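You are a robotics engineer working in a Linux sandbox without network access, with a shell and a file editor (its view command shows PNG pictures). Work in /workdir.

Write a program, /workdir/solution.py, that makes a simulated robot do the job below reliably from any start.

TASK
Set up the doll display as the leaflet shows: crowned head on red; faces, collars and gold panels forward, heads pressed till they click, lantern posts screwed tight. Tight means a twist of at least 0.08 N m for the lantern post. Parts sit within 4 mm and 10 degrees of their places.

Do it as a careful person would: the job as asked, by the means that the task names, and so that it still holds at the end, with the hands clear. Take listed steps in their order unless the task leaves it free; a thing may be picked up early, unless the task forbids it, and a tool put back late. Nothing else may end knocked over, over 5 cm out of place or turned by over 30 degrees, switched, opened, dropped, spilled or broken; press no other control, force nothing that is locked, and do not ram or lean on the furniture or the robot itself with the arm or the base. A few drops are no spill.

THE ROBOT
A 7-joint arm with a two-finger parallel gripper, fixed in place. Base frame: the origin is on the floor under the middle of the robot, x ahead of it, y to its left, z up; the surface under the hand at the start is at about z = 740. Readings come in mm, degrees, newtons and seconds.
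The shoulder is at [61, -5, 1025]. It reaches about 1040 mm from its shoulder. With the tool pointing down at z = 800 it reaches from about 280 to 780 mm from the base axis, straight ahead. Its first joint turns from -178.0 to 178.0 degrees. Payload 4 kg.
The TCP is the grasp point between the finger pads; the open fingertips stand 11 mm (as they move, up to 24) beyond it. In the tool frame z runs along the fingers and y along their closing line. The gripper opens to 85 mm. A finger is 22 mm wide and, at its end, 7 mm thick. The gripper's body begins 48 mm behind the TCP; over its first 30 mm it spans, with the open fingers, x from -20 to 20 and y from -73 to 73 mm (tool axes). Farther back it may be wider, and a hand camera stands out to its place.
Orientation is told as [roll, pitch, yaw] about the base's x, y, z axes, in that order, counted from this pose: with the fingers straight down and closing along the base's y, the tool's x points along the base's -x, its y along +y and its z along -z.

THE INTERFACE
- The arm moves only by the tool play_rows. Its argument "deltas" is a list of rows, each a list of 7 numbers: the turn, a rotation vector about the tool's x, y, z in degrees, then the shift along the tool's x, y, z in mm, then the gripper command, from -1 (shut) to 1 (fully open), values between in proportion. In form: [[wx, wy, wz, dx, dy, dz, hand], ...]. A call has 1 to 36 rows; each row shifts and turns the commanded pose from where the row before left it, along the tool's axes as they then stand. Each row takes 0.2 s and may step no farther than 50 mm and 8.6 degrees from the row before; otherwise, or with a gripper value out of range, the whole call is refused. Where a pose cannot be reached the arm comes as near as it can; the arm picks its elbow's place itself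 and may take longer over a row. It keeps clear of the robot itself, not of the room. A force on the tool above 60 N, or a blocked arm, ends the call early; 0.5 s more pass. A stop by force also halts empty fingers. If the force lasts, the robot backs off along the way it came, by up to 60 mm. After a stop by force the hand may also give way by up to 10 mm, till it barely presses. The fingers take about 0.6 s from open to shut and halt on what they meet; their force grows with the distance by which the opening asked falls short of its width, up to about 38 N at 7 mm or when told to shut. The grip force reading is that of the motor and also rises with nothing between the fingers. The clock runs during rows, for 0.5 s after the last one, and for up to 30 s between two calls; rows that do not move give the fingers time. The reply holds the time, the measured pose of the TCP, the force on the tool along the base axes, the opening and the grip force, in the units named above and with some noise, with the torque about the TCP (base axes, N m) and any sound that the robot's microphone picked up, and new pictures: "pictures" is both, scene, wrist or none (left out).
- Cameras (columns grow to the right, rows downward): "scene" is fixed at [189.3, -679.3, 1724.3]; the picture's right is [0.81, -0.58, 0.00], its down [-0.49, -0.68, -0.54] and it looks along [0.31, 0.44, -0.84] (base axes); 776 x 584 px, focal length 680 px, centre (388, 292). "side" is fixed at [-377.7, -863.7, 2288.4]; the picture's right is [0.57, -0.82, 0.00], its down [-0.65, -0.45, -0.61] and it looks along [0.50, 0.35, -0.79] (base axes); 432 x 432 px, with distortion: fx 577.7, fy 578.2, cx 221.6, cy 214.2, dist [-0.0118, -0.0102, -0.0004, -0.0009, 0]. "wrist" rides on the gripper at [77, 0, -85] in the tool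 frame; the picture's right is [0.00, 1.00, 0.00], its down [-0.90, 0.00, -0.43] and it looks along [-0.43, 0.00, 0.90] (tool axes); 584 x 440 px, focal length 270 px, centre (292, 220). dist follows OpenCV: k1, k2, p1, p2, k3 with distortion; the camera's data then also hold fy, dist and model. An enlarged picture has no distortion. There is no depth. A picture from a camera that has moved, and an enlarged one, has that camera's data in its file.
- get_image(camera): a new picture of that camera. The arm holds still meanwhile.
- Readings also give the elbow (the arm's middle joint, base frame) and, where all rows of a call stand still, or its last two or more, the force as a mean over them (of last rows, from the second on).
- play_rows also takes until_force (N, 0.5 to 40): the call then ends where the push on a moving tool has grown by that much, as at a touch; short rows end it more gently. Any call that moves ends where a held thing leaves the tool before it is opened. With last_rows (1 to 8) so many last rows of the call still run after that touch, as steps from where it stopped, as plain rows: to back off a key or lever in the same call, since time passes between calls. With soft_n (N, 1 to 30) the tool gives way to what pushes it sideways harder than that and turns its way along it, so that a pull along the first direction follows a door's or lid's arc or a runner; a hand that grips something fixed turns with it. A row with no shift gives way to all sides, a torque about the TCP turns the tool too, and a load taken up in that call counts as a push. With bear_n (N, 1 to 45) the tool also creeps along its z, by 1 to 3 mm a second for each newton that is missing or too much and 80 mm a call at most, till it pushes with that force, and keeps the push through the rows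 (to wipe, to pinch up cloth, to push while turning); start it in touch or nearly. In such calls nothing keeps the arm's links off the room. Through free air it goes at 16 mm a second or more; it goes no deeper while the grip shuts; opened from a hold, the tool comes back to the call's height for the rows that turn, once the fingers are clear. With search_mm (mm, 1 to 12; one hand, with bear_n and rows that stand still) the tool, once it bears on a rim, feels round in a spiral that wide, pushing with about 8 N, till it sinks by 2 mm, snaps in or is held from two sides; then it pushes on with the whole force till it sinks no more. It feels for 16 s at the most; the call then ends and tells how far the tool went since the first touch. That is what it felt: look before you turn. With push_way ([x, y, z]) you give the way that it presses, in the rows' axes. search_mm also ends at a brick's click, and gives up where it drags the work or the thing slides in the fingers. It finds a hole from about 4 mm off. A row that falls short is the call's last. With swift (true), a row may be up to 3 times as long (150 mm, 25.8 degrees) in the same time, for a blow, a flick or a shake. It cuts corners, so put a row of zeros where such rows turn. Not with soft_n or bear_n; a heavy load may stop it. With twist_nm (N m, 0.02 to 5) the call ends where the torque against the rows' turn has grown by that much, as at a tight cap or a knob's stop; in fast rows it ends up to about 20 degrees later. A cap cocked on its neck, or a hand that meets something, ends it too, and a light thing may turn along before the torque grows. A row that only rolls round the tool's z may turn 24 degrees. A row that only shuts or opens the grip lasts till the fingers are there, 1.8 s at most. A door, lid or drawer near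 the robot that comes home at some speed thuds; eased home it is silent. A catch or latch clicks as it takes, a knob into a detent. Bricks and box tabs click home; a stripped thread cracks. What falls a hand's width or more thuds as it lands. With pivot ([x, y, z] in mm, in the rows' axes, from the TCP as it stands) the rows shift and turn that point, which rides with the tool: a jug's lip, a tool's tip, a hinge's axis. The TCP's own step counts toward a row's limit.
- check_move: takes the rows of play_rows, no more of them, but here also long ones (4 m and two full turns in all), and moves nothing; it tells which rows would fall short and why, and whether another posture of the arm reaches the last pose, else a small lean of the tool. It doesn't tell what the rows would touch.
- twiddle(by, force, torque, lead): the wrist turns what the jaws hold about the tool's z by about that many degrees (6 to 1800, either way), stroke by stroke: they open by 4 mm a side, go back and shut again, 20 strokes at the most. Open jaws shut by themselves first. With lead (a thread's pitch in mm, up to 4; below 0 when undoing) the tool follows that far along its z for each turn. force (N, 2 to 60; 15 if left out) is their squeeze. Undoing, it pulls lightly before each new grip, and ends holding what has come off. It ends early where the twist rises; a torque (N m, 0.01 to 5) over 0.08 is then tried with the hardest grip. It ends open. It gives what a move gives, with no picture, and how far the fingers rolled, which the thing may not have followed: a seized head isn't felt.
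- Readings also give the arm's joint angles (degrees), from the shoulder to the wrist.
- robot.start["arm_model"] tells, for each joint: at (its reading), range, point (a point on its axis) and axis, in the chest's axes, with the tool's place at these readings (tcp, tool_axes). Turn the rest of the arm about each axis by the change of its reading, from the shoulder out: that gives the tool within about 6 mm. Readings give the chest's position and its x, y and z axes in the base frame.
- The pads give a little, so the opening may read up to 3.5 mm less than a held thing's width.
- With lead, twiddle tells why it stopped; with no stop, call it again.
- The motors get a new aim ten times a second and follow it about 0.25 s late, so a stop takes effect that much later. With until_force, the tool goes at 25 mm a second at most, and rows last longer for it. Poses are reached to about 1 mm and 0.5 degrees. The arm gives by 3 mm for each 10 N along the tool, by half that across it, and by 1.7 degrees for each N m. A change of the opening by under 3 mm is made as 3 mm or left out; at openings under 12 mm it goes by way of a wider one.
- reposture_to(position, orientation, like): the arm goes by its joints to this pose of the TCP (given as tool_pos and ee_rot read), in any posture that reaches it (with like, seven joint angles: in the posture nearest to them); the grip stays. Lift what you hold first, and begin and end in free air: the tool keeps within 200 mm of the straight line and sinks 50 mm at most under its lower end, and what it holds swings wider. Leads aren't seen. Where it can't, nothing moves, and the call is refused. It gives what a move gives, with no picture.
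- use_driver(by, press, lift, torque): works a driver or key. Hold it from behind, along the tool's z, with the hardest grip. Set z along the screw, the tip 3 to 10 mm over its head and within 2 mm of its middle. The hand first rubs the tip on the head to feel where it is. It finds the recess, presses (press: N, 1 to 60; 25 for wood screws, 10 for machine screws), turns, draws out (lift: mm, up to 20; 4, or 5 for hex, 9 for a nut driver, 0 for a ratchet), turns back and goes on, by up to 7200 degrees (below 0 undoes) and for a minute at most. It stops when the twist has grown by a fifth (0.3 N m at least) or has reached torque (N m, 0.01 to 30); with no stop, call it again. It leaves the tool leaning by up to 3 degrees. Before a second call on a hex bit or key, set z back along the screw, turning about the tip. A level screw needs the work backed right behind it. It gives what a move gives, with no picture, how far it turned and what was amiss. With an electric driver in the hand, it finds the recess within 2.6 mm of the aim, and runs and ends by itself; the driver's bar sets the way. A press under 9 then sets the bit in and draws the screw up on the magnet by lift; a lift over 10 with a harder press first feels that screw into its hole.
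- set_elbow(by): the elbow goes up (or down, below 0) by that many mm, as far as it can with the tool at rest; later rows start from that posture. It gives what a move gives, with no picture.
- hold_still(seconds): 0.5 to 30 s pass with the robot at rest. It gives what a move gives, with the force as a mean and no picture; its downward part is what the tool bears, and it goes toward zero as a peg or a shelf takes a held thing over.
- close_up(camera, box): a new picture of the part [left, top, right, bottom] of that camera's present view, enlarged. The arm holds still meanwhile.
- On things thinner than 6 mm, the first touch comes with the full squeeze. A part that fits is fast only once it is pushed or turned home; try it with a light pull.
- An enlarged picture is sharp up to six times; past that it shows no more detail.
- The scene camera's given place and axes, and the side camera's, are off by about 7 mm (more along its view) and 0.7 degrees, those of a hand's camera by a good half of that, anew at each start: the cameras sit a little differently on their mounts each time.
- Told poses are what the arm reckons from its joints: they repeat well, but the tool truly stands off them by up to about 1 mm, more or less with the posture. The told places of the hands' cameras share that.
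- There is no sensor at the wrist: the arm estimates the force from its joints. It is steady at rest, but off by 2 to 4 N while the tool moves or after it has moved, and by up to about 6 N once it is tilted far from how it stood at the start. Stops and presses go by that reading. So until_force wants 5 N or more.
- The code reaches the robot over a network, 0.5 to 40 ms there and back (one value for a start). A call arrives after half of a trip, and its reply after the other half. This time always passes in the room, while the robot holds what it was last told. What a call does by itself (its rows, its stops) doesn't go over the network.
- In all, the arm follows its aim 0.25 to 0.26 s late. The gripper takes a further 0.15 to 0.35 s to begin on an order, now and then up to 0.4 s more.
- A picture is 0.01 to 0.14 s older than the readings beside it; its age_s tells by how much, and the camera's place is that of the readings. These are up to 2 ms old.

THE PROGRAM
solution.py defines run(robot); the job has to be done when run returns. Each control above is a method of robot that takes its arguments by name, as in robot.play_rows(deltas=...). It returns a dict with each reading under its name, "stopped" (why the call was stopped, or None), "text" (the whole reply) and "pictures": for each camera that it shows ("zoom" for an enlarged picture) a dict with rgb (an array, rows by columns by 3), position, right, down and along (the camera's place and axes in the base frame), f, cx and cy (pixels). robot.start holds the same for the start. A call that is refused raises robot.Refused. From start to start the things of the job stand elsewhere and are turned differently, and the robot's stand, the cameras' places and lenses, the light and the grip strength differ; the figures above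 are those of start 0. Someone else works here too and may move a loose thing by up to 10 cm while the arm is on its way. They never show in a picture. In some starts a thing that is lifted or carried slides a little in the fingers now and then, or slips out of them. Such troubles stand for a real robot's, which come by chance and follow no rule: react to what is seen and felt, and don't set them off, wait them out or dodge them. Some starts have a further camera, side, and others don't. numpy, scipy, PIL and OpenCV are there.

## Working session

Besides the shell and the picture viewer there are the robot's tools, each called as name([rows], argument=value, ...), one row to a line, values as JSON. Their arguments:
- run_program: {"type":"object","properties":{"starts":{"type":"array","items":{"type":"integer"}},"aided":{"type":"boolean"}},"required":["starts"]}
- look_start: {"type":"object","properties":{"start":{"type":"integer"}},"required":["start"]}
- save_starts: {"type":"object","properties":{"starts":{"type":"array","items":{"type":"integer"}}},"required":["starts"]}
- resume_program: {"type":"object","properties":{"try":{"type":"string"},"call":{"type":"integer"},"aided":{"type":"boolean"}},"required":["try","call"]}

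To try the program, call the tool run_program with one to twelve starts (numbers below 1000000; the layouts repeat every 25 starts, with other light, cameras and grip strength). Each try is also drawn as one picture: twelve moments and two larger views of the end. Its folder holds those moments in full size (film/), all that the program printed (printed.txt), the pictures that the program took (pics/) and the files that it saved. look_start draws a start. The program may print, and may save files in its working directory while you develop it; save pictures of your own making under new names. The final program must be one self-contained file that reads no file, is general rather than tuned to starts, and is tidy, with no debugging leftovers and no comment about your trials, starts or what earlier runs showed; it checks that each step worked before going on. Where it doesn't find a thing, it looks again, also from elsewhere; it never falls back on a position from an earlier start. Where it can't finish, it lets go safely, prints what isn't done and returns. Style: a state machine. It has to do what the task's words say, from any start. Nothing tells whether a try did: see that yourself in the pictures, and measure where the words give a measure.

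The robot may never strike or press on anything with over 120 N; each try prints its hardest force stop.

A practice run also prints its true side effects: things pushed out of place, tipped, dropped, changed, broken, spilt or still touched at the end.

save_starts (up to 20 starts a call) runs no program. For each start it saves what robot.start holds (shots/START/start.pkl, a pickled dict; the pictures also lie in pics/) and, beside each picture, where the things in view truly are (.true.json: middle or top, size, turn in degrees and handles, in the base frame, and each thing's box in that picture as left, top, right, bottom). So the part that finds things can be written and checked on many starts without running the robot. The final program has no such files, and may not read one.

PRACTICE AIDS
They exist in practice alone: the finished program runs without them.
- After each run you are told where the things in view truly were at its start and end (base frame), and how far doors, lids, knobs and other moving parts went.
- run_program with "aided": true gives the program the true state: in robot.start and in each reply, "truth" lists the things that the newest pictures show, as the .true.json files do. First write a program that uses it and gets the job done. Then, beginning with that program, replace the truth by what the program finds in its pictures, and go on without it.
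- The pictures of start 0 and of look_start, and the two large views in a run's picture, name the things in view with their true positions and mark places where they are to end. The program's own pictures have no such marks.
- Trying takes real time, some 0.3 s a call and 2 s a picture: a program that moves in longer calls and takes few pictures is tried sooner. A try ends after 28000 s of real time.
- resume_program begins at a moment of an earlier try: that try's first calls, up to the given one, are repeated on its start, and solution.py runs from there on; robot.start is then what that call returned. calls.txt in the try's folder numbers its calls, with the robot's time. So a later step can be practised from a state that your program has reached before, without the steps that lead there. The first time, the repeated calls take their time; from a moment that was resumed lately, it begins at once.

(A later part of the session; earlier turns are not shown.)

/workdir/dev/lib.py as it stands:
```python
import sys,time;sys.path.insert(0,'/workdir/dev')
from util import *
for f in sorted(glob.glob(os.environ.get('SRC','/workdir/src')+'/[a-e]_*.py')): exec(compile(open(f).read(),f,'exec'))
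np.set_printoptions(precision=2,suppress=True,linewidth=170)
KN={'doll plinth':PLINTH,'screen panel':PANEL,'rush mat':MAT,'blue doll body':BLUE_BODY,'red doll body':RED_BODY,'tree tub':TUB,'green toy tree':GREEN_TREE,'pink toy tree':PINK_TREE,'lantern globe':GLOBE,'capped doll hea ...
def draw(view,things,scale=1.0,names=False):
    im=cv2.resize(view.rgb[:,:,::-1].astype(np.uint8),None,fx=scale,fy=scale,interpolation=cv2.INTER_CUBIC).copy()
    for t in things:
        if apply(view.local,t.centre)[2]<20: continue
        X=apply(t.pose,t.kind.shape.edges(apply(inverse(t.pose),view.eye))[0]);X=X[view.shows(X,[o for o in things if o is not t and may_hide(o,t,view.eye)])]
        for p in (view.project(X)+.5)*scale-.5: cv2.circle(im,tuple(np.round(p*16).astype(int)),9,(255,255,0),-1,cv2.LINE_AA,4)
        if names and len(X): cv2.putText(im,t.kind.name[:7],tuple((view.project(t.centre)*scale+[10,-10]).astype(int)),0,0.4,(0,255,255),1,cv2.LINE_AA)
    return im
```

```bash
cd /workdir; cat src/e_plan.py
```

```text
# ---------------------------------------------------------------------------- planning

NEAR = 1.5          # the least room between the fingers and anything else, at a part
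FREE = 14.0         # the least room on the way
AMPLE = 35.0        # the room beyond which more makes no difference
CRUISE = 80.0       # the height above the table at which the fingers clear any loose part
APPROACH = 55.0     # the height from which a part is approached, and to which the hand withdraws
SLACK = 11.0        # how far the fingers open between two strokes of screwing
HOVER = 16.0        # how far above its holder a part is looked at
SWAY = np.array([10, 10, 7, 4, 5, 1.4])        # about how many mm the hand moves for a degree of each joint


class Obstacles:
    """The table and the surfaces of things."""

    def __init__(self, things):
        clouds = [apply(thing.pose, thing.kind.shape.surface(4.0)[0]) for thing in things]
        points = np.vstack([np.empty((0, 3))] + clouds).astype(np.float32)
        self.points = points[np.argsort(points[:, 2])]
        self.x, self.y, self.z = self.points.T.copy()

    def room(self, pose, boxes):
        """The distance between boxes at a pose and the nearest obstacle, up to AMPLE."""
        low, high = extent(pose, boxes) + [[-AMPLE], [AMPLE]]
        level = slice(np.searchsorted(self.z, np.float32(low[2])), None)
        x, y = self.x[level], self.y[level]
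        x, y, z = apply(inverse(pose), self.points[level][(x > low[0]) & (x < high[0]) & (y > low[1]) & (y < high[1])]).T
        y, room = np.abs(y), AMPLE + min(0, low[2] - TABLE_Z)
        for (x0, y0, z0), (x1, y1, z1) in boxes if len(x) else ():
            across = y - y1 if y0 <= 0 else np.maximum(y0 - y, y - y1)
            distance = np.maximum(np.maximum(np.maximum(x0 - x, x - x1), np.maximum(z0 - z, z - z1)), across)
            room = distance.min(initial=room)
        return room

    def arm_room(self, pose, gap):
        """The room for the hand and, if it is low, for the forearm."""
        room = self.room(pose, hand_boxes(gap))
        return room if lean(pose) > 145 or room < 0 else min(room, self.room(forearm_pose(posture(pose)), FOREARM_BOX))

    def room_above(self, pose, gap, least):
        """The least room for the hand as it rises from a pose."""
        boxes, room = hand_boxes(gap), np.inf
        for rise in np.linspace(0, APPROACH, 6):
            room = min(room, self.room(raised(pose, rise), boxes))
            if room < least:
                break
        return room


def extent(pose, boxes):
    """The low and the high corner of the space that boxes at a pose take up."""
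    spans = boxes.copy()
    spans[:, 0, 1] = -boxes[:, 1, 1]
    middle, half = apply(pose, spans.mean(axis=1)), (spans[:, 1] - spans[:, 0]) / 2 @ np.abs(pose[:3, :3].T)
    return np.array([(middle - half).min(axis=0), (middle + half).max(axis=0)])


class Roadmap:
    """Finds free ways for the hand, with these fingers' gap and this load: a part with its pose in the tool's frame."""

    def __init__(self, obstacles, gap, load=None):
        self.obstacles, self.gap, self.load = obstacles, gap, load
        self.postures, self.rooms, self.places, self.legs = [], [], [], {}

    def room(self, pose):
        room = self.obstacles.arm_room(pose, self.gap)
        return min(room, self.obstacles.room(pose @ self.load.pose, self.load.kind.shape.bounds[None])) if self.load else room

    def add(self, pose, least):
        """Makes a pose a stop of the map, if it is in reach and has so much room."""
        room = self.room(pose)
        if least is not None and (room < least or np.isinf(strain(pose))):
            return False
        self.postures.append(posture(pose))
        self.rooms.append(room)
        self.places.append([*pose[:2, 3], extent(pose, hand_boxes(self.gap))[0, 2] - TABLE_Z])
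        return True

    def leg(self, first, second):
        """The poses from one stop to another, a row apart and closer where there is little room, with the least room.
        The room may fall short of FREE only near a stop where it does."""
        a, b = self.postures[first], self.postures[second]
        coarse = [tool_pose(q) for q in np.linspace(a, b, 5)]
        steps = np.array([difference(p, q) for p, q in zip(coarse, coarse[1:])])
        length = 4.2 * np.linalg.norm(steps.reshape(-1, 2, 3) * [[1], [5.7]], axis=-1).max() + 1e-6
        poses, gone, rooms = [], 0.0, [self.rooms[first]]
        while gone < length:
            stride = np.clip(4 + 1.2 * rooms[-1], 8, 46)
            gone += (length - gone) / np.ceil((length - gone) / stride) + 1e-9
            poses.append(tool_pose(a + (b - a) * gone / length))
            rooms.append(self.room(poses[-1]))
            if rooms[-1] < min(FREE, self.rooms[first] - 1 + gone / 15, self.rooms[second] - 1 + (length - gone) / 15):
                return None, 0
        return poses, min(rooms)

    def shortest(self, first, last):
        """The best way through the stops, whose legs are checked only as they come up. Low and tight legs count longer."""
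        places = np.array(self.places)
        aside, lowness = cdist(places[:, :2], places[:, :2]), np.maximum(CRUISE - places[:, 2], 0) / 20
        lengths = cdist(self.postures * SWAY, self.postures * SWAY) + 5 + np.maximum(aside - 15, 0) * np.add.outer(lowness, lowness)

        def charge(pair):
            poses, room = self.legs[pair]
            lengths[pair] = lengths[pair] + (aside[pair] + 1) * max(FREE - room, 0) if poses else np.inf

        for pair in self.legs:
            charge(pair)
        for _ in range(150):
            before, stops = dijkstra(lengths, indices=first, return_predecessors=True)[1], [last]
            if before[last] < 0:
                break
            while stops[0] != first:
                stops.insert(0, before[stops[0]])
            fresh = [pair for pair in zip(stops, stops[1:]) if pair not in self.legs]
            if not fresh:
                return [pose for pair in zip(stops, stops[1:]) for pose in self.legs[pair][0]]
            for pair in fresh:
                self.legs[pair] = self.leg(*pair)
                charge(pair)
        return None

    def route(self, start, end):
        """Tries with stops straight above both ends and with the arm drawn in; then adds stops at random."""
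        for pose in (start, end):
            self.add(pose, None)
        for pose, room in zip((start, end), self.rooms):
            for height in (15, 35, 60, 90, 130, 180):
                if not self.add(raised(pose, height), min(room - 1, NEAR)):
                    break
            q = self.postures[-1] if height > 15 else posture(pose)
            for share in (0.15, 0.4, 1.0):
                self.add(tool_pose(q + share * (np.array([q[0], 10, 80, 0, 90, q[5]]) - q)), FREE)
        for _ in range(12):
            if path := self.shortest(0, 1):
                return path
            for _ in range(30):
                near = RANDOM.integers(len(self.postures)) if RANDOM.random() < 0.6 else RANDOM.integers(2)
                pose = tool_pose(self.postures[near] + RANDOM.normal(size=6) / SWAY * RANDOM.choice([15, 40, 100]))
                if lean(pose) > 105:
                    self.add(pose, min(FREE, self.rooms[near] + 2))
        raise Trouble("there is no free way")


def viewpoints(target, distance, spin=0.0, tilts=(10, 20, 30, 40, 0), rolls=(0,)):
    """Poses within reach from which the camera sees a point, above the fingers."""
    for tilt, roll in itertools.product(tilts, rolls):
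        tool = turn("z", heading(target - SHOULDER)) @ turn("x", roll) @ tool_at((0, 0, 0), 180, tilt) @ turn("z", spin)
        tool = shift(*target - apply(tool @ CAMERA, distance * unit(np.array([0, -0.3, 1.0])))) @ tool
        if np.isfinite(strain(tool)) and lean(tool) > 115:
            yield tool


def three_sides(target, distance):
    """Three choices of viewpoints that see a point from well apart."""
    return [viewpoints(target, distance, rolls=rolls) for rolls in ((28, 18), (0,), (-28, -18))]


def front_views(thing, distance, spins):
    """Viewpoints of a thing. Those come first that look down on it at a slant and from its front; a panel's back will do too."""
    poses = np.array([pose for spin in spins for pose in viewpoints(thing.centre, distance, spin, range(-20, 56, 8), range(-50, 51, 10))])
    rays = (inverse(thing.pose) @ poses @ CAMERA)[:, :3, 3] - thing.kind.shape.centre
    aside = np.abs(bearing(rays[:, 0], rays[:, 1]))
    cost = np.abs(angle_between(rays, UP) - 42) + 0.25 * aside + 40 * np.sin(np.radians(aside)) * (thing.kind is PANEL)
    return poses[np.argsort(cost + 2 * strain(poses) + np.abs(posture(poses)[:, 5]) / 30)]


def survey_poses(offset=0.0):
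    """An outer and an inner sweep, which show all of the table that the arm reaches."""
    bearings, poses = np.arange(-70, 81, 30) + offset, []
    for radius, distance, tilt, sweep in ((730, 440, 25, bearings), (450, 420, 10, bearings[::-1])):
        for angle in sweep:
            poses += viewpoints(apply(shift(*SHOULDER[:2]) @ turn("z", angle), (radius, 0, TABLE_Z)), distance, tilts=[tilt])
    return poses


@dataclass
class Transfer:
    grip: Grip
    grasp: np.ndarray  # the tool's pose in the part's frame
    goal: np.ndarray
    gaps: tuple        # the fingers' openings before the part is taken and after it is set down
    cost: float


def grasps(kind, pose):
    """The ways to grasp a part at this pose: their grips, the tool's poses in the part's frame, and their costs."""
    up, grips, tools, costs = pose[2, :3], [], [], []
    level = heading(up) if np.hypot(up[0], up[1]) > 0.1 else 0.0
    for grip in kind.grips:
        pitches = [pitch for pitch in np.arange(-135, 136, 7.5) if grip.pitches[0] <= abs(pitch) <= grip.pitches[1]]
        yaw, pitch, cant = np.reshape(np.meshgrid(grip.yaws or level + np.arange(0, 360, 7.5), pitches, grip.cants), (3, -1))
        grips += [grip] * len(yaw)
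        tools.append(grip.tool(yaw, pitch, cant))
        costs.append(grip.cost + np.abs(cant) / 15)
    return np.array(grips), np.vstack(tools), np.concatenate(costs)


def awkwardness(tools):
    """What speaks against working at these poses of the tool, and rising from them."""
    tilt, roll = 180 - lean(tools), np.abs(tools[..., 2, 1])
    cost = np.maximum(strain(tools), strain(raised(tools, APPROACH))) + tilt / 50 + (tilt / 40) ** 2 + 4 * roll
    return np.where((tilt < 66) & (roll < 0.55), cost, np.inf)


def stance(thing, tool, width, obstacles, least):
    """The best opening of the fingers round a part, and the room that they have then."""
    options, room = [(-np.inf, 0.0)], obstacles.arm_room(tool, width)
    if room >= least:
        own = Obstacles([thing])
        for gap in sorted({min(width + slack, FULL_GAP) for slack in (7, 13, 22)}):
            within = own.room_above(tool, gap, least)
            if within >= least:
                options.append((min(room, within, obstacles.room_above(tool, gap, least) + 0.01 * within), gap))
    return max(options)[::-1]


def transfers(thing, goals, others, held=None, least=NEAR, variant=0):
    """The ways to take a part and set it at one of these poses in one grasp, the best first.
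    held is the grip of a part that is in the hand already. Each variant above 0 favours another heading of the hand."""
    kind, obstacles, goals, stances, found = thing.kind, Obstacles(others), np.array(goals), {}, []
    if held:
        grips, tools, costs = np.array([held]), inverse(thing.place)[None], np.zeros(1)
    else:
        grips, tools, costs = grasps(kind, thing.pose)
        favoured = 1.5 * (variant > 0) * turn("z", 137 * variant)[:3, 0]
        costs = costs + awkwardness(thing.pose @ tools) - (thing.pose @ tools)[:, :3, 0] @ favoured
        grips, tools, costs = (column[np.isfinite(costs)] for column in (grips, tools, costs))
    costs = costs[:, None] + awkwardness(goals @ tools[:, None])

    def stance_at(pose, grasp, width):
        key = width, (pose @ grasp + 0.001).round(1).tobytes()
        if key not in stances:
            stances[key] = stance(Thing(kind, pose), pose @ grasp, width, obstacles, least)
        return stances[key]

    blocked = np.zeros(len(grips), bool)
    for k, n in zip(*np.unravel_index(np.argsort(costs, axis=None)[:np.isfinite(costs).sum()], costs.shape)):
        while found and found[-1].cost < costs[k, n] + 0.5:
            yield found.pop()
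        grip, usable = grips[k], False
        for rank, depth in enumerate(() if blocked[k] else grip.depths[:1 if held else None]):
            grasp = tools[k] @ shift(0, 0, depth - grip.depths[0])
            before = (0, AMPLE) if held else stance_at(thing.pose, grasp, grip.width)
            usable |= before[1] >= least
            if before[1] >= least and (after := stance_at(goals[n], grasp, grip.width))[1] >= least:
                cost = costs[k, n] + 0.3 * rank + sum(2 / max(room, 0.5) - 0.18 for _, room in (before, after))
                found.append(Transfer(grip, grasp, goals[n], (before[0] or after[0], after[0]), cost))
                found.sort(key=lambda transfer: -transfer.cost)
        blocked[k] = not usable
    yield from reversed(found)


def pinches(thing):
    """The middles and the spans of pairs of spots on a part that face away from each other."""
    points, normals, _, _ = thing.kind.shape.surface(2.0 if thing.kind.shape.radius < 40 else 4.0)
    first, second = np.nonzero(normals @ normals.T < -0.96)
    facing = np.sum(unit(points[first] - points[second]) * normals[first], axis=1) > 0.99
    ends = apply(thing.pose, points[[first[facing], second[facing]]])
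    middles, spans = ends.mean(axis=0), ends[0] - ends[1]
    _, distinct = np.unique(np.c_[(middles - thing.centre) / 7, 6 * unit(spans)].round(), axis=0, return_index=True)
    distinct = distinct[(np.abs(unit(spans[distinct])[:, 2]) < 0.75) & (np.linalg.norm(spans[distinct], axis=1) < FULL_GAP - 2)]
    return [(middles[k], spans[k]) for k in RANDOM.permutation(distinct)[:700]]


def plucking(thing, others):
    """A way just to take a part from where it lies; if possible, one in which it can be turned as it usually stands."""
    pitches, depths = np.reshape(np.meshgrid(np.arange(-60, 61, 12), (9, 5, 2.5)), (2, -1))
    obstacles, own, axis, options, found = Obstacles(others), Obstacles([thing]), thing.pose[:3, 2], [], []
    for middle, span in pinches(thing):
        width, level = np.linalg.norm(span), turn("z", heading(span) - 90) @ turn("x", 90 - angle_between(span, UP))
        tools = shift(*middle) @ level @ turn("y", pitches) @ FLIP @ motion(np.outer(depths - fingertip(width), np.eye(6)[2]))
        tilts = np.abs(angle_between(-tools[:, :3, 2], axis) - lean(thing.kind.rests[0]))
        costs = np.maximum(strain(tools), strain(raised(tools, APPROACH))) + (180 - lean(tools)) / 30 + 6 / depths
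        costs += np.maximum(tilts - 50, 0) / 6 + 2 * abs(unit(span) @ axis) + np.linalg.norm(middle - thing.centre) / 12 + 15 / width
        options += zip(costs, itertools.repeat(width), depths, tools)
    for cost, width, depth, tool in sorted(options, key=lambda option: option[0]):
        if len(found) < 12 and np.isfinite(cost) and own.room(tool, hand_boxes(width + 3)) > 0:
            gap, room = stance(thing, tool, width, obstacles, 0.1)
            if room > 0:
                grasp = inverse(thing.pose) @ tool
                grip = Grip(apply(grasp, (0, 0, fingertip(width) - depth))[2], width, (depth,))
                found.append(Transfer(grip, grasp, None, (gap, gap), cost + 2 / max(room, 0.5)))
    return min(found, key=lambda transfer: transfer.cost, default=None)


def laying(part, gap, spot, others):
    """The tool's pose at which a held part comes down on a spot of the table, as nearly as it usually stands as may be.
    If it falls over, its top should not point away from the robot."""
    options, rests = [], np.array(part.kind.rest_groups[0])
    for yaw, roll, pitch in itertools.product(range(0, 360, 30), (-20, 0, 20), range(-63, 64, 7)):
        tool = shift(*spot) @ turn("z", yaw) @ turn("x", roll) @ tool_at((0, 0, 0), 0, pitch)
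        pose = tool @ part.place
        lowest = apply(pose, part.kind.shape.hull)[:, 2].min()
        fall = max(lowest - extent(tool, hand_boxes(gap + SLACK))[0, 2], 0)
        tool = raised(tool, TABLE_Z + fall - lowest)
        tipped = angle_between(rests[:, 2, :3], pose[2, :3]) if part.kind.period else abs(lean(rests) - lean(pose))
        cost = tipped.min() / 5 + fall / 2 + (apply(pose, part.kind.shape.centre)[2] - lowest) / 10
        options.append((awkwardness(tool) + cost + 3 * max(pose[:2, 2] @ unit((spot - SHOULDER)[:2]), 0), tool))
    obstacles = Obstacles(others)
    for cost, tool in sorted(options, key=lambda option: option[0]):
        if np.isfinite(cost) and obstacles.arm_room(raised(tool, FREE), gap + SLACK) > FREE - 1:
            return tool
    raise Trouble("there is no room to lay it down")


def free_spots(part, things, table):
    """Two places on the table with room for a part, well within its edges, in easy reach and not far from where it is."""
    grid = floor_plan(0)[::5, ::5].reshape(-1, 3)
    margin = np.array([inset(table, point) for point in grid])
    grid, margin = grid[margin > 70], margin[margin > 70]
    clearance = KDTree(Obstacles(things).points[:, :2]).query(grid[:, :2])[0]
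    worth = np.minimum(clearance, 70 + 1.5 * part.kind.shape.radius) + 0.4 * np.minimum(margin, 200)
    worth -= 0.25 * abs(np.linalg.norm((grid - SHOULDER)[:, :2], axis=1) - 520) + 0.02 * np.linalg.norm(grid - part.centre, axis=1)
    first = grid[worth.argmax()]
    return first, grid[(worth - 1000 * (np.linalg.norm(grid - first, axis=1) < 150)).argmax()]


def plan_strokes(post, others):
    """The pitch of the tool and its yaws, from first to last, for the strokes that screw a post down."""
    grip, obstacles, options = POST.grips[0], Obstacles(others), []
    boxes, yaws = hand_boxes(grip.width + SLACK), np.arange(720, 0, -7.5)
    for pitch in (0, 10, 20, 30, 37, -10, -20, -30, -37):
        tools = [post.pose @ grip.tool(yaw, pitch) for yaw in yaws[:48]]
        free = [np.isfinite(strain(tool)) and obstacles.room(tool, boxes) > 5 for tool in tools] * 2
        for first in range(48):
            if free[first] and np.isfinite(strain(raised(tools[first], APPROACH))):
                count = min((free[first:] + [False]).index(False), 37)
                options.append((count * (1 if pitch else 2.5) - 0.1 * abs(pitch), pitch, yaws[first:first + count]))
    _, pitch, yaws = max(options, key=lambda option: option[0], default=(0, 0, ()))
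    if len(yaws) < 5:
        raise Trouble("there is no room to turn the post")
    return pitch, yaws
```

```bash
cd /workdir; cat src/b_parts.py; cat dev/inject3.py
```

```text
# ---------------------------------------------------------------------------- the kit
# A part's origin is the middle of the face that it is seated on; z is up and -y is its front.

def bearing(x, y):
    """The angle round a part, counted from its front."""
    return np.degrees(np.arctan2(x, -y))


def curve(points):
    points = np.asarray(points, float)
    return points, unit(np.gradient(points, axis=0))


def around(radius, angle, z):
    """The points at these radii, bearings and heights."""
    radius, angle, z = np.broadcast_arrays(radius, np.radians(angle), z)
    return np.c_[radius * np.sin(angle), -radius * np.cos(angle), z]


def bore(radius, chamfer, height):
    """The marks of a chamfered round hole through a part."""
    rings = (radius + chamfer, 0), (radius, 0.85), (radius, height - 0.85), (radius + chamfer, height)
    return [circle(r, shift(0, 0, z)) for r, z in rings]


def square_bore(width, height):
    return [rectangle(width, width, shift(0, 0, z)) for z in (0, height)]


def tub_shape():
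    def paint(x, y, z, material):
        material[np.hypot(x, y) < 4.2] = "any"

    hoops = [circle(14 + 3 * z / 26, shift(0, 0, z)) for z in (4.7, 6.3, 18.7, 20.3)]
    wall = Lathe([(0, 0, "wood"), (14, 0, "wood"), (17, 26, "wood"), (0, 26, "wood")])
    return Shape([wall], bore(4.2, 1.05, 26) + hoops, paint)


def post_shape():
    return Shape([Lathe([(0, 0, "black"), (12.35, 0, "black"), (12.35, 7.5, "black"), (9.15, 13.7, "black"),
                         (6.7, 13.7, "black"), (6.7, 58, "gold"), (10.8, 64, "gold"), (2.85, 64, "gold"),
                         (2.85, 82.9, "gold"), (2.05, 83.7, "gold"), (0, 83.7, "gold")])])


def mat_shape():
    def paint(x, y, z, material):
        material[(abs(y) > 23.7) | (np.maximum(abs(x), abs(y)) < 4.5)] = "any"

    return Shape([Box((69.6, 47.6, 13.7), "rush")], square_bore(8.85, 13.7), paint)


def body_shape(cloth):
    def girth(z):
        return 25.9 * np.sqrt(1 - ((z - 14) / 31) ** 2)

    def collar(angle):
        return 27.5 + 14 * abs(angle) / 87

    def paint(x, y, z, material):
        angle = bearing(x, y)
        robe = material == cloth
        material[robe & (abs(angle) < 45) & (z < 22)] = "any"
        material[robe & (abs(angle) < 87) & (abs(z - collar(angle) + 3.7) < 1.2)] = "gold"
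        material[robe & (abs(angle) < 87) & (abs(z - collar(angle)) < 1.2)] = "white"
        material[np.maximum(abs(x), abs(y)) < 4.3] = "any"

    heights = np.linspace(16, 41, 22)
    seams = [curve(around(girth(heights) + 0.3, angle + np.degrees(side / girth(heights)), heights))
             for angle in (-150, -90, 90, 150) for side in (-0.55, 0.55)]
    robe = Lathe([(0, 0, "wood")] + arc(25.9, 23, 14, 0, 14, cloth, 5)[:-1] + arc(25.9, 31, 14, 14, 42.9, cloth)[:-1]
                 + [(9.3, 43.2, "wood"), (0, 43.2, "wood")])
    return Shape([robe], square_bore(8.55, 43.2) + seams, paint)


def head_shape(headgear, nape):
    """nape is the height at which the hair ends behind."""
    def girth(z):
        return np.sqrt(14.7 ** 2 - (z - 15.8) ** 2)

    def paint(x, y, z, material):
        material[(material == "black") & (z < np.where(abs(bearing(x, y)) < 62, 21.7, nape))] = "white"

    heights = np.linspace(nape + 1, 21, 14)
    hairline = [curve(around(girth(heights), side, heights)) for side in (-62, 62)]
    hairline += [curve(around(girth(21.7), np.linspace(-58, 58, 24), 21.7))]
    if nape > 4:
        hairline += [curve(around(girth(nape), np.linspace(66, 294, 36), nape))]
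    neck = Lathe([(0, -13.5, "wood"), (3.2, -13.5, "wood"), (4, -12.5, "wood"), (4, 0, "white"), (8, 0, "white"),
                  (8, 3.2, "white"), (0, 3.2, "white")])
    return Shape([neck, Lathe(arc(14.7, 14.7, 15.8, 1.1, 30.5, "black", 20))] + headgear, hairline, paint)


def crown():
    spikes = rod(7.5, 7, "any", shift(0, 0, 35.2), crisp=False)
    return [Lathe([(0, 29, "gold"), (6.2, 29, "gold"), (8.75, 35.2, "gold"), (0, 35.2, "gold")]), spikes]


def cap():
    tail = Box((7, 2.2, 19), "black", shift(0, 5, 33.4))
    return [Lathe([(0, 29, "black"), (7, 29, "black"), (5.3, 36, "black"), (0, 36, "black")]), tail]


def globe_shape():
    def paint(x, y, z, material):
        material[np.hypot(x, y) < 4] = "any"

    paper = Lathe([(0, 0, "white")] + arc(21, 21, 17, 0, 34, "white") + [(0, 34, "white")])
    return Shape([paper], bore(3.35, 1.05, 34), paint)


def tree_shape(leaves):
    return Shape([rod(3.9, 31, "bark"), Lathe(arc(20, 20, 49.5, 29.5, 69.5, leaves, 20))])


BLOSSOMS = ((-22.5, 79.3), (-8.9, 78.3), (-1.0, 94.1), (14.6, 91.2), (24.4, 108.9))      # on a panel's gold face


def panel_shape():
    def paint(x, y, z, material):
        material[(y < -2.8) & (abs(x) < 37.1) & (abs(z - 62.2) < 57.8)] = "gilt"

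    return Shape([Box((81.7, 5.8, 124.5), "black")], [rectangle(74.2, 115.6, shift(0, -2.95, 62.2) @ turn("x", 90))], paint)


STUDS = [shift(x, -8) for x in (-133, 133)]
DOWELS = [shift(x, -60) for x in (-82, 82)]
PEGS = [shift(x, 8) for x in (-42, 42)]
SLOTS = [shift(-87.75, 56.05) @ turn("z", 20), shift(0, 72), shift(87.75, 56.05) @ turn("z", -20)]
BLOCK_HOLES = [shift(x, y, 20) for x in (-30, 30) for y in (-30, 30)]
RACK_SLOTS = [shift(0, y, 4) for y in (-50, 0, 50)]


def plinth_shape():
    """The origin is the middle of the felt."""
    def paint(x, y, z, material):
        material[(abs(z) < 0.1) & (abs(x) < 154) & (abs(y) < 84)] = "felt"

    solids = [Box((320, 180, 24), "black", shift(0, 0, -24), crisp=False)]
    solids += [rod(3, 11.6, "gold", stud, 0.9) for stud in STUDS] + [rod(4, 9.2, "wood", dowel, 0.7) for dowel in DOWELS]
    solids += [Box((8.4, 8.4, 30), "wood", peg) for peg in PEGS] + [Box((90, 16, 15.3), "black", slot) for slot in SLOTS]
    return Shape(solids, [rectangle(308, 168.2, np.eye(4))], paint)


def leaflet_shape():
    """The origin is the middle of the lower edge."""
    def paint(x, y, z, material):
        material[(z > 14) & (z < 75) & (abs(x) < 60) | (z > 14) & (z < 60) & (abs(x + 135) < 40)] = "any"
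        material[(x > 78) & (x < 200) & (z > 10) & (z < 66) & (y < z * np.tan(np.radians(30.5)) + 1)] = "felt"

    board = Box((420, 12, 300), "white", turn("x", -30.5) @ shift(0, 6), crisp=False)
    return Shape([board], [rectangle(420, 300, turn("x", 59.5) @ shift(0, 150))], paint)


@dataclass(frozen=True)
class Grip:
    """A way to pinch a part across its axis."""
    height: float
    width: float
    depths: tuple                  # how far the fingertips may pass the axis, the best first
    yaws: tuple = ()               # of the tool about the part's axis; any if none is given
    pitches: tuple = (0, 135)      # the least and the most between the tool's axis and the part's
    cants: tuple = (0,)            # of the closing line, out of the plane across the part's axis
    cost: float = 0

    def tool(self, yaw, pitch, cant=0):
        """The tool's pose in the part's frame."""
        depth = shift(0, 0, self.depths[0] - fingertip(self.width))
        return shift(0, 0, self.height) @ turn("z", yaw) @ turn("x", cant) @ turn("y", pitch) @ FLIP @ depth


@dataclass(eq=False)
class Kind:
    name: str
    shape: Shape
    colour: str                    # the material by which it is spotted
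    period: float = 0              # the turn after which it looks the same; 0 if it is round
    grips: tuple = ()
    lead: float = 0                # how far above its seat it meets what holds it
    rests: tuple = (np.eye(4),)    # how it can lie on a flat top
    usual: int = 1                 # how many of these ways, counted from the first, it comes in
    proud: float = 0               # how far above its seat it stands till it is pressed or screwed
    plain: float = 1               # the share of its surface that is free of ornaments

    def __post_init__(self):
        points, _, areas, materials = self.shape.surface(4.0)
        self.patch = np.average(points, axis=0, weights=areas * (materials == self.colour))
        self.patch_radius = np.sqrt(areas[materials == self.colour].sum()) / 3
        self.rest_groups = [rests for rests in (self.rests[:self.usual], self.rests[self.usual:]) if rests]


@dataclass(eq=False)
class Thing:
    kind: Kind
    place: np.ndarray = None       # its pose in the frame of its holder, or in the base frame; None if unknown
    holder: object = None          # the thing or the arm that it moves with
    askew: bool = False            # whether it lies on or against other things

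    @property
    def known(self):
        return self.place is not None and getattr(self.holder, "known", True)

    @property
    def pose(self):
        return self.place if self.holder is None else self.holder.pose @ self.place

    @pose.setter
    def pose(self, pose):
        self.place = pose if self.holder is None else inverse(self.holder.pose) @ pose

    @property
    def centre(self):
        return apply(self.pose, self.kind.shape.centre)

    def hand_over(self, holder):
        pose, self.holder = self.pose, holder
        self.pose = pose


def lying(tilt, height, radius, roll=0.0):
    """A part tipped by an angle, with its axis this radius above the top at this height on it."""
    return shift(0, 0, radius) @ turn("x", tilt) @ shift(0, 0, -height) @ turn("z", roll)


def body_kind(name, cloth):
    return Kind(name, body_shape(cloth), cloth, 360, (Grip(14, 51.8, (10, 7, 4)),), 18.5, plain=0.6)


def head_kind(name, shape):
    rests = tuple(lying(tilt, 15.8, 14.7, roll) for tilt in (90, 70, 110) for roll in range(90, 450, 45))
    return Kind(name, shape, "black", 360, (Grip(15.8, 29.4, (12, 8, 5, 3), cants=(0, 15, -15, 30, -30)),), 13.5, rests, 8, 4.5)


def tree_kind(name, leaves):
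    return Kind(name, tree_shape(leaves), leaves, 0, (Grip(49.5, 40, (12, 9, 6)),), 16.8,
                (np.eye(4), lying(71, 49.5, 20)), plain=0.85)


PLINTH = Kind("plinth", plinth_shape(), "felt", 360, rests=(shift(0, 0, 24),))
LEAFLET = Kind("leaflet", leaflet_shape(), "felt", 360)
BLOCK = Kind("block", Shape([Box((110, 110, 20), "wood")], [circle(4.45, hole) for hole in BLOCK_HOLES]), "wood", 90)
RACK = Kind("rack", Shape([Box((106.6, 136.3, 26), "wood")]), "wood", 360)
TUB = Kind("tub", tub_shape(), "wood", 0, (Grip(24, 34, (18, 14, 10, 6)),), 9.2,
           (np.eye(4), lying(180, 13, 13), lying(83.4, 13, 15.4)))
POST = Kind("lantern post", post_shape(), "black", 0,
            (Grip(63, 21.6, (10, 6), pitches=(0, 40)), Grip(3.75, 24.7, (9, 6, 3), pitches=(75, 105), cost=4),
             *[Grip(height, 13.4, (10, 6, 4, 2), pitches=(32, 135), cost=cost) for height, cost in ((27, 2), (46, 2), (38, 1))]), 11.6,
            (lying(91.3, 38, 11.5), np.eye(4)), proud=4.5)
MAT = Kind("mat", mat_shape(), "rush", 180,
           (Grip(7, 47.6, (4.5, 2, 0, -2), (0, 180)), Grip(7, 69.6, (4.5, 2, 0, -2), (90, 270), cost=1)), 32,
           (np.eye(4), lying(90, 6.85, 23.8)))
BLUE_BODY, RED_BODY = body_kind("blue body", "blue"), body_kind("red body", "red")
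CAPPED_HEAD = head_kind("capped head", head_shape(cap(), 9.7))
CROWNED_HEAD = head_kind("crowned head", head_shape(crown(), 3.2))
GLOBE = Kind("lantern globe", globe_shape(), "white", 0, (Grip(17, 42, (12, 9, 7)),), 19.7, (np.eye(4), lying(90, 17, 21)))
GREEN_TREE, PINK_TREE = tree_kind("green tree", "green"), tree_kind("pink tree", "pink")
# A panel that lies flat is caught by its edges with no more than a corner of each finger.
PANEL = Kind("screen panel", panel_shape(), "black", 360,
             (Grip(108, 5.8, (10,), (0, 180)), Grip(108, 81.7, (8,), (90, 270), cost=2),
              *[Grip(75, 81.7, (depth,), (90, 270), (pitch, pitch), cost=6)
                for pitch, depth in ((45, -8), (60, -3.9), (75, -0.8), (90, 2), (105, -0.8), (120, -3.9))]), 15,
             (lying(90, 62, 2.9), lying(-90, 62, 2.9), np.eye(4)), 2)

BY_FACES = PANEL.grips[0]
BODIES = (BLUE_BODY, RED_BODY)
HEADS = (CAPPED_HEAD, CROWNED_HEAD)
TREES = (GREEN_TREE, PINK_TREE)
REVERSIBLE = (MAT, GLOBE)

# The parts in the order of the leaflet's steps, with their places on the plinth.
LEAFLET_ORDER = [
    *[(TUB, seat) for seat in DOWELS],
    *[(POST, seat) for seat in STUDS],
    *[(MAT, seat) for seat in PEGS],
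    *[(kind, shift(0, 0, 13.7) @ seat) for kind, seat in zip(BODIES, PEGS)],
    *[(kind, shift(0, 0, 56.9) @ seat) for kind, seat in zip(HEADS, PEGS)],
    *[(GLOBE, shift(0, 0, 64) @ seat) for seat in STUDS],
    *[(kind, shift(0, 0, 9.2) @ seat) for kind, seat in zip(TREES, DOWELS)],
    *[(PANEL, seat) for seat in SLOTS],
]


def alike(kind, pose):
    """Poses in which a part looks the same."""
    return [pose @ turn("z", angle) for angle in np.arange(0, 360, kind.period or 15)]


def upended(thing):
    """The pose in which a part stands on its head in the same place."""
    return thing.pose @ shift(0, 0, 2 * thing.kind.shape.centre[2]) @ FLIP


def twist_between(pose, reference):
    """The turn about its own z that brings a pose nearest to the reference."""
    between = inverse(pose) @ reference
    return heading([between[0, 0] + between[1, 1], between[1, 0] - between[0, 1]])


def matched(period, pose, reference):
    """Of the poses in which a part of this period looks the same, the one that is nearest to the reference."""
    angle = twist_between(pose, reference)
    return pose @ turn("z", angle - (wrap(angle, period) if period else 0))


def mismatch(kind, pose, reference):
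    """The distance and the angle between two poses of a part, as far as they show."""
    middles = [apply(p, (0, 0, kind.shape.centre[2])) for p in (pose, reference)]
    return np.linalg.norm(np.subtract(*middles)), np.linalg.norm(difference(matched(kind.period, pose, reference), reference)[3:])
# ======== injected: panels set in upside down (450..474), trees gripped too deep (475..)
START=int(os.getcwd().split('start')[-1]);INJ=dict(rng=np.random.default_rng(START),done=set(),blind=False,flip=False)
DO=[PANEL] if START%100<75 else [TUB,*TREES]
_choose=Builder.choose
def choose(self):
    self.jobs=[j for j in self.jobs if j.kind in DO]
    if self.job not in self.jobs: self.job=self.jobs[0]
    return _choose(self)
Builder.choose=choose
_follow=Arm.follow
def follow(self,path,*a,**k):
    b=DEV['b'];rng=INJ['rng'];fr=sys._getframe(1)
    if fr.f_code.co_name=='travel' and fr.f_back.f_code.co_name=='carry' and b.job not in INJ['done'] and b.job.kind is PANEL:
        INJ['done'].add(b.job)
        if b.jobs.index(b.job)!=START%3:
            n=int(len(path)*rng.uniform(0,.95));INJ['flip']=len(INJ['done'])==3 or START%3==2 and len(INJ['done'])==2
            _follow(self,path[:n]);self.opening=min(self.gap+10,85);log('  INJECT drop',b.job.kind.name,b.job.part.centre,'flip',INJ['flip'])
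            _follow(self,path[n:n+2],rest=3);self.opening=0;path=path[n+2:];k['rest']=5
    return _follow(self,path,*a,**k)
Arm.follow=follow
_rb=read_blossoms
def read_blossoms(p,views,things):
    if INJ['blind'] and sys._getframe(1).f_code.co_name=='is_seated': INJ['blind']=False
    if INJ['blind']: return
    P=p.pose;_rb(p,views,things)
    if not np.allclose(P,p.pose): log('  blossoms: upended')
    if INJ['flip']: p.pose=upended(p);INJ.update(flip=False,blind=True);log('  INJECT flip')
_rd=Builder.reach_down
def reach_down(self,tool):
    if self.job.kind in TREES and self.job not in INJ['done']:
        INJ['done'].add(self.job);d=(8 if self.job.kind is GREEN_TREE else 12)+2*(START%2);tool=tool@shift(0,0,d);log('  INJECT deeper',d)
    _rd(self,tool)
Builder.reach_down=reach_down
```

```bash
cd /workdir; head -60 runs/037_start465/log.txt | cut -c1-200; ls runs/037_start465/v | head -60; python dev/show.py 037_start465 3 0.8 39 46 47 50 51 60
```

```text
   0     0 == survey tub
   0     0 == unwind tub
   4     6     repos   F [-2.8, 1.5, -1.2] Tz -0.34 gap 85.2 q3 -0.2 [-44   8   0  92   0  26   1]  
  16    22     set_e   F [-0.1, -0.7, -0.7] Tz -0.05 gap 85.2 q3 -28.4 [ 60  22 -28  86  16  50 -12]  
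  33    59     set_e   F [-0.7, 0.0, 0.4] Tz -0.13 gap 85.2 q3 24.4 [ 14  40  24  67 -17  66 -77]  
  36    64   lost [] askew [] cpu 16.7 mount [-2.1  0.2  1.1 -0.  -0.2  0.5]
  36    64 == choose 
  36    64 == plan screen panel
  36    64   plan plinth w 81.7 gaps (85.0, 85.0) cost 5.8 tilt 22 23 cpu 0.0
  36    64 == approach screen panel
  38    67   best_fit rack q=0.57 view [38] moved [-0.1 -0.3 -0.  -0.   0.  -0.2]
  39    67   pinpoint screen panel q=0.89 view [39] moved [ 0.1 -0.1 -0.  -0.   0.   0.3]
  39    67 == grip screen panel
  42    69     play_ 9.0  F [-1.0, 2.2, 0.2] Tz -0.07 gap 85.2 q3 -1.5   
  43    70     play_   F [-1.0, 1.6, -0.2] Tz -0.09 gap 82.0 q3 -1.5   
  44    73 == carry screen panel
  46    77   best_fit plinth q=0.79 view [46] moved [-0.  0.  0. -0. -0.  0.]
  47    77   fit_held screen panel q=0.91 view [47] moved [-36.1  -0.4 -21.7  -0.  -19.5   0.4]
  47    77 == plan screen panel
  47    77   plan plinth w 81.7 gaps (85.0, 85.0) cost 3.0 tilt 23 42 cpu 0.0
  47    77 == carry screen panel
  49    80     set_e   F [-2.0, 0.1, -1.1] Tz -0.15 gap 82.0 q3 12.3 [ 15  55  12  60  34  46 -76]  
  50    81   best_fit plinth q=0.53 view [50] moved [ 0.4  0.2  0.   0.  -0.  -0.1]
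  51    81   fit_held screen panel q=0.93 view [51] moved [-7.8  0.  -1.6 -0.  -3.1 -0. ]
  51    81 == slot_in screen panel
  52    81     play_ 14.0 [  2.4  -0.5  34.    0.  -15.    0.1] F [-2.0, -0.1, -0.3] Tz -0.04 gap 82.0 q3 13.4   
  54    85     play_ 7.0 [  5.4   0.3  20.9   0.  -14.9   0.1] F [-2.8, 1.1, 2.6] Tz 0.01 gap 82.0 q3 13.7   
  56    90     play_ 7.0 [-0.7  0.2 -3.6  0.1 -0.3 -0.2] F [-2.4, 0.5, 0.5] Tz 0.15 gap 82.0 q3 16.9   
  56    92 == release screen panel
  57    92     play_   F [-2.5, 0.4, 0.5] Tz 0.18 gap 85.2 q3 16.9   
  58    94 == verify screen panel
  60    96   best_fit plinth q=0.79 view [60] moved [ 0.2 -0.5  0.   0.  -0.   0.1]
  61    96   best_fit screen panel q=0.0 view [61] moved [ 0.  0.  0.  0.  0. -0.]
  63   100   best_fit plinth q=0.78 view [63] moved [-0.2  0.6 -0.   0.  -0.   0. ]
  64   100   best_fit screen panel q=0.0 view [64] moved [-0.  0.  0.  0.  0.  0.]
  64   100   !! Trouble('it does not sit in its place') 
  64   100 == recover screen panel
  64   100 == search screen panel
  66   104     set_e   F [0.1, -0.8, -1.6] Tz -0.11 gap 85.2 q3 -9.8 [-27  66 -10  17 -21  97  15]  
  71   109   found screen panel [837.3 -87.2 769.3] lean 71 askew [67, 69, 71]
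  80   119   found screen panel [837.9 -90.2 743. ] lean 90  [74, 77, 80]
  80   119   pinpoint screen panel q=0.5 view [74, 77, 80] moved [0.1 1.  0.  0.  0.  0.7]
  80   119   lost [] askew [] cpu 6.7 mount [-2.1  0.2  1.1 -0.  -0.2  0.5]
  80   119 == choose 
  80   119 == plan screen panel
  80   119   !! Trouble('there is no room to grasp it') 
  80   119 == recover screen panel
  80   119 == search screen panel
  95   140   found screen panel [837.  -89.4 742.9] lean 90  [89, 92, 95]
  95   140   pinpoint screen panel q=0.55 view [89, 92, 95] moved [-0.2 -0.1 -0.1  0.   0.1 -0.1]
  95   140   lost [] askew [] cpu 5.6 mount [-2.1  0.2  1.1 -0.  -0.2  0.5]
  95   140 == choose 
  95   140 == plan screen panel
  95   140   !! Trouble('there is no room to grasp it') 
  95   140 == recover screen panel
  95   140 == search screen panel
 110   160   found screen panel [836.6 -89.2 742.9] lean 90  [104, 107, 110]
 110   160   pinpoint screen panel q=0.56 view [104, 107, 110] moved [-0.1  0.5  0.   0.   0.   0.4]
 110   160   lost [] askew [] cpu 6.2 mount [-2.1  0.2  1.1 -0.  -0.2  0.5]
 110   160 == choose 
0006.pkl
0008.pkl
0010.pkl
0012.pkl
0014.pkl
0017.pkl
0019.pkl
0021.pkl
0023.pkl
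0025.pkl
0027.pkl
0029.pkl
0031.pkl
0034.pkl
0036.pkl
0038.pkl
0039.pkl
0046.pkl
0047.pkl
0050.pkl
0051.pkl
0060.pkl
0061.pkl
0063.pkl
0064.pkl
0067.pkl
0069.pkl
0071.pkl
0073.pkl
0074.pkl
0076.pkl
0077.pkl
0079.pkl
0080.pkl
0082.pkl
0084.pkl
0086.pkl
0088.pkl
0089.pkl
0091.pkl
0092.pkl
0094.pkl
0095.pkl
0097.pkl
0099.pkl
0101.pkl
0103.pkl
0104.pkl
0106.pkl
0107.pkl
0109.pkl
0110.pkl
0112.pkl
0114.pkl
0116.pkl
0118.pkl
0119.pkl
0121.pkl
0122.pkl
0124.pkl
```

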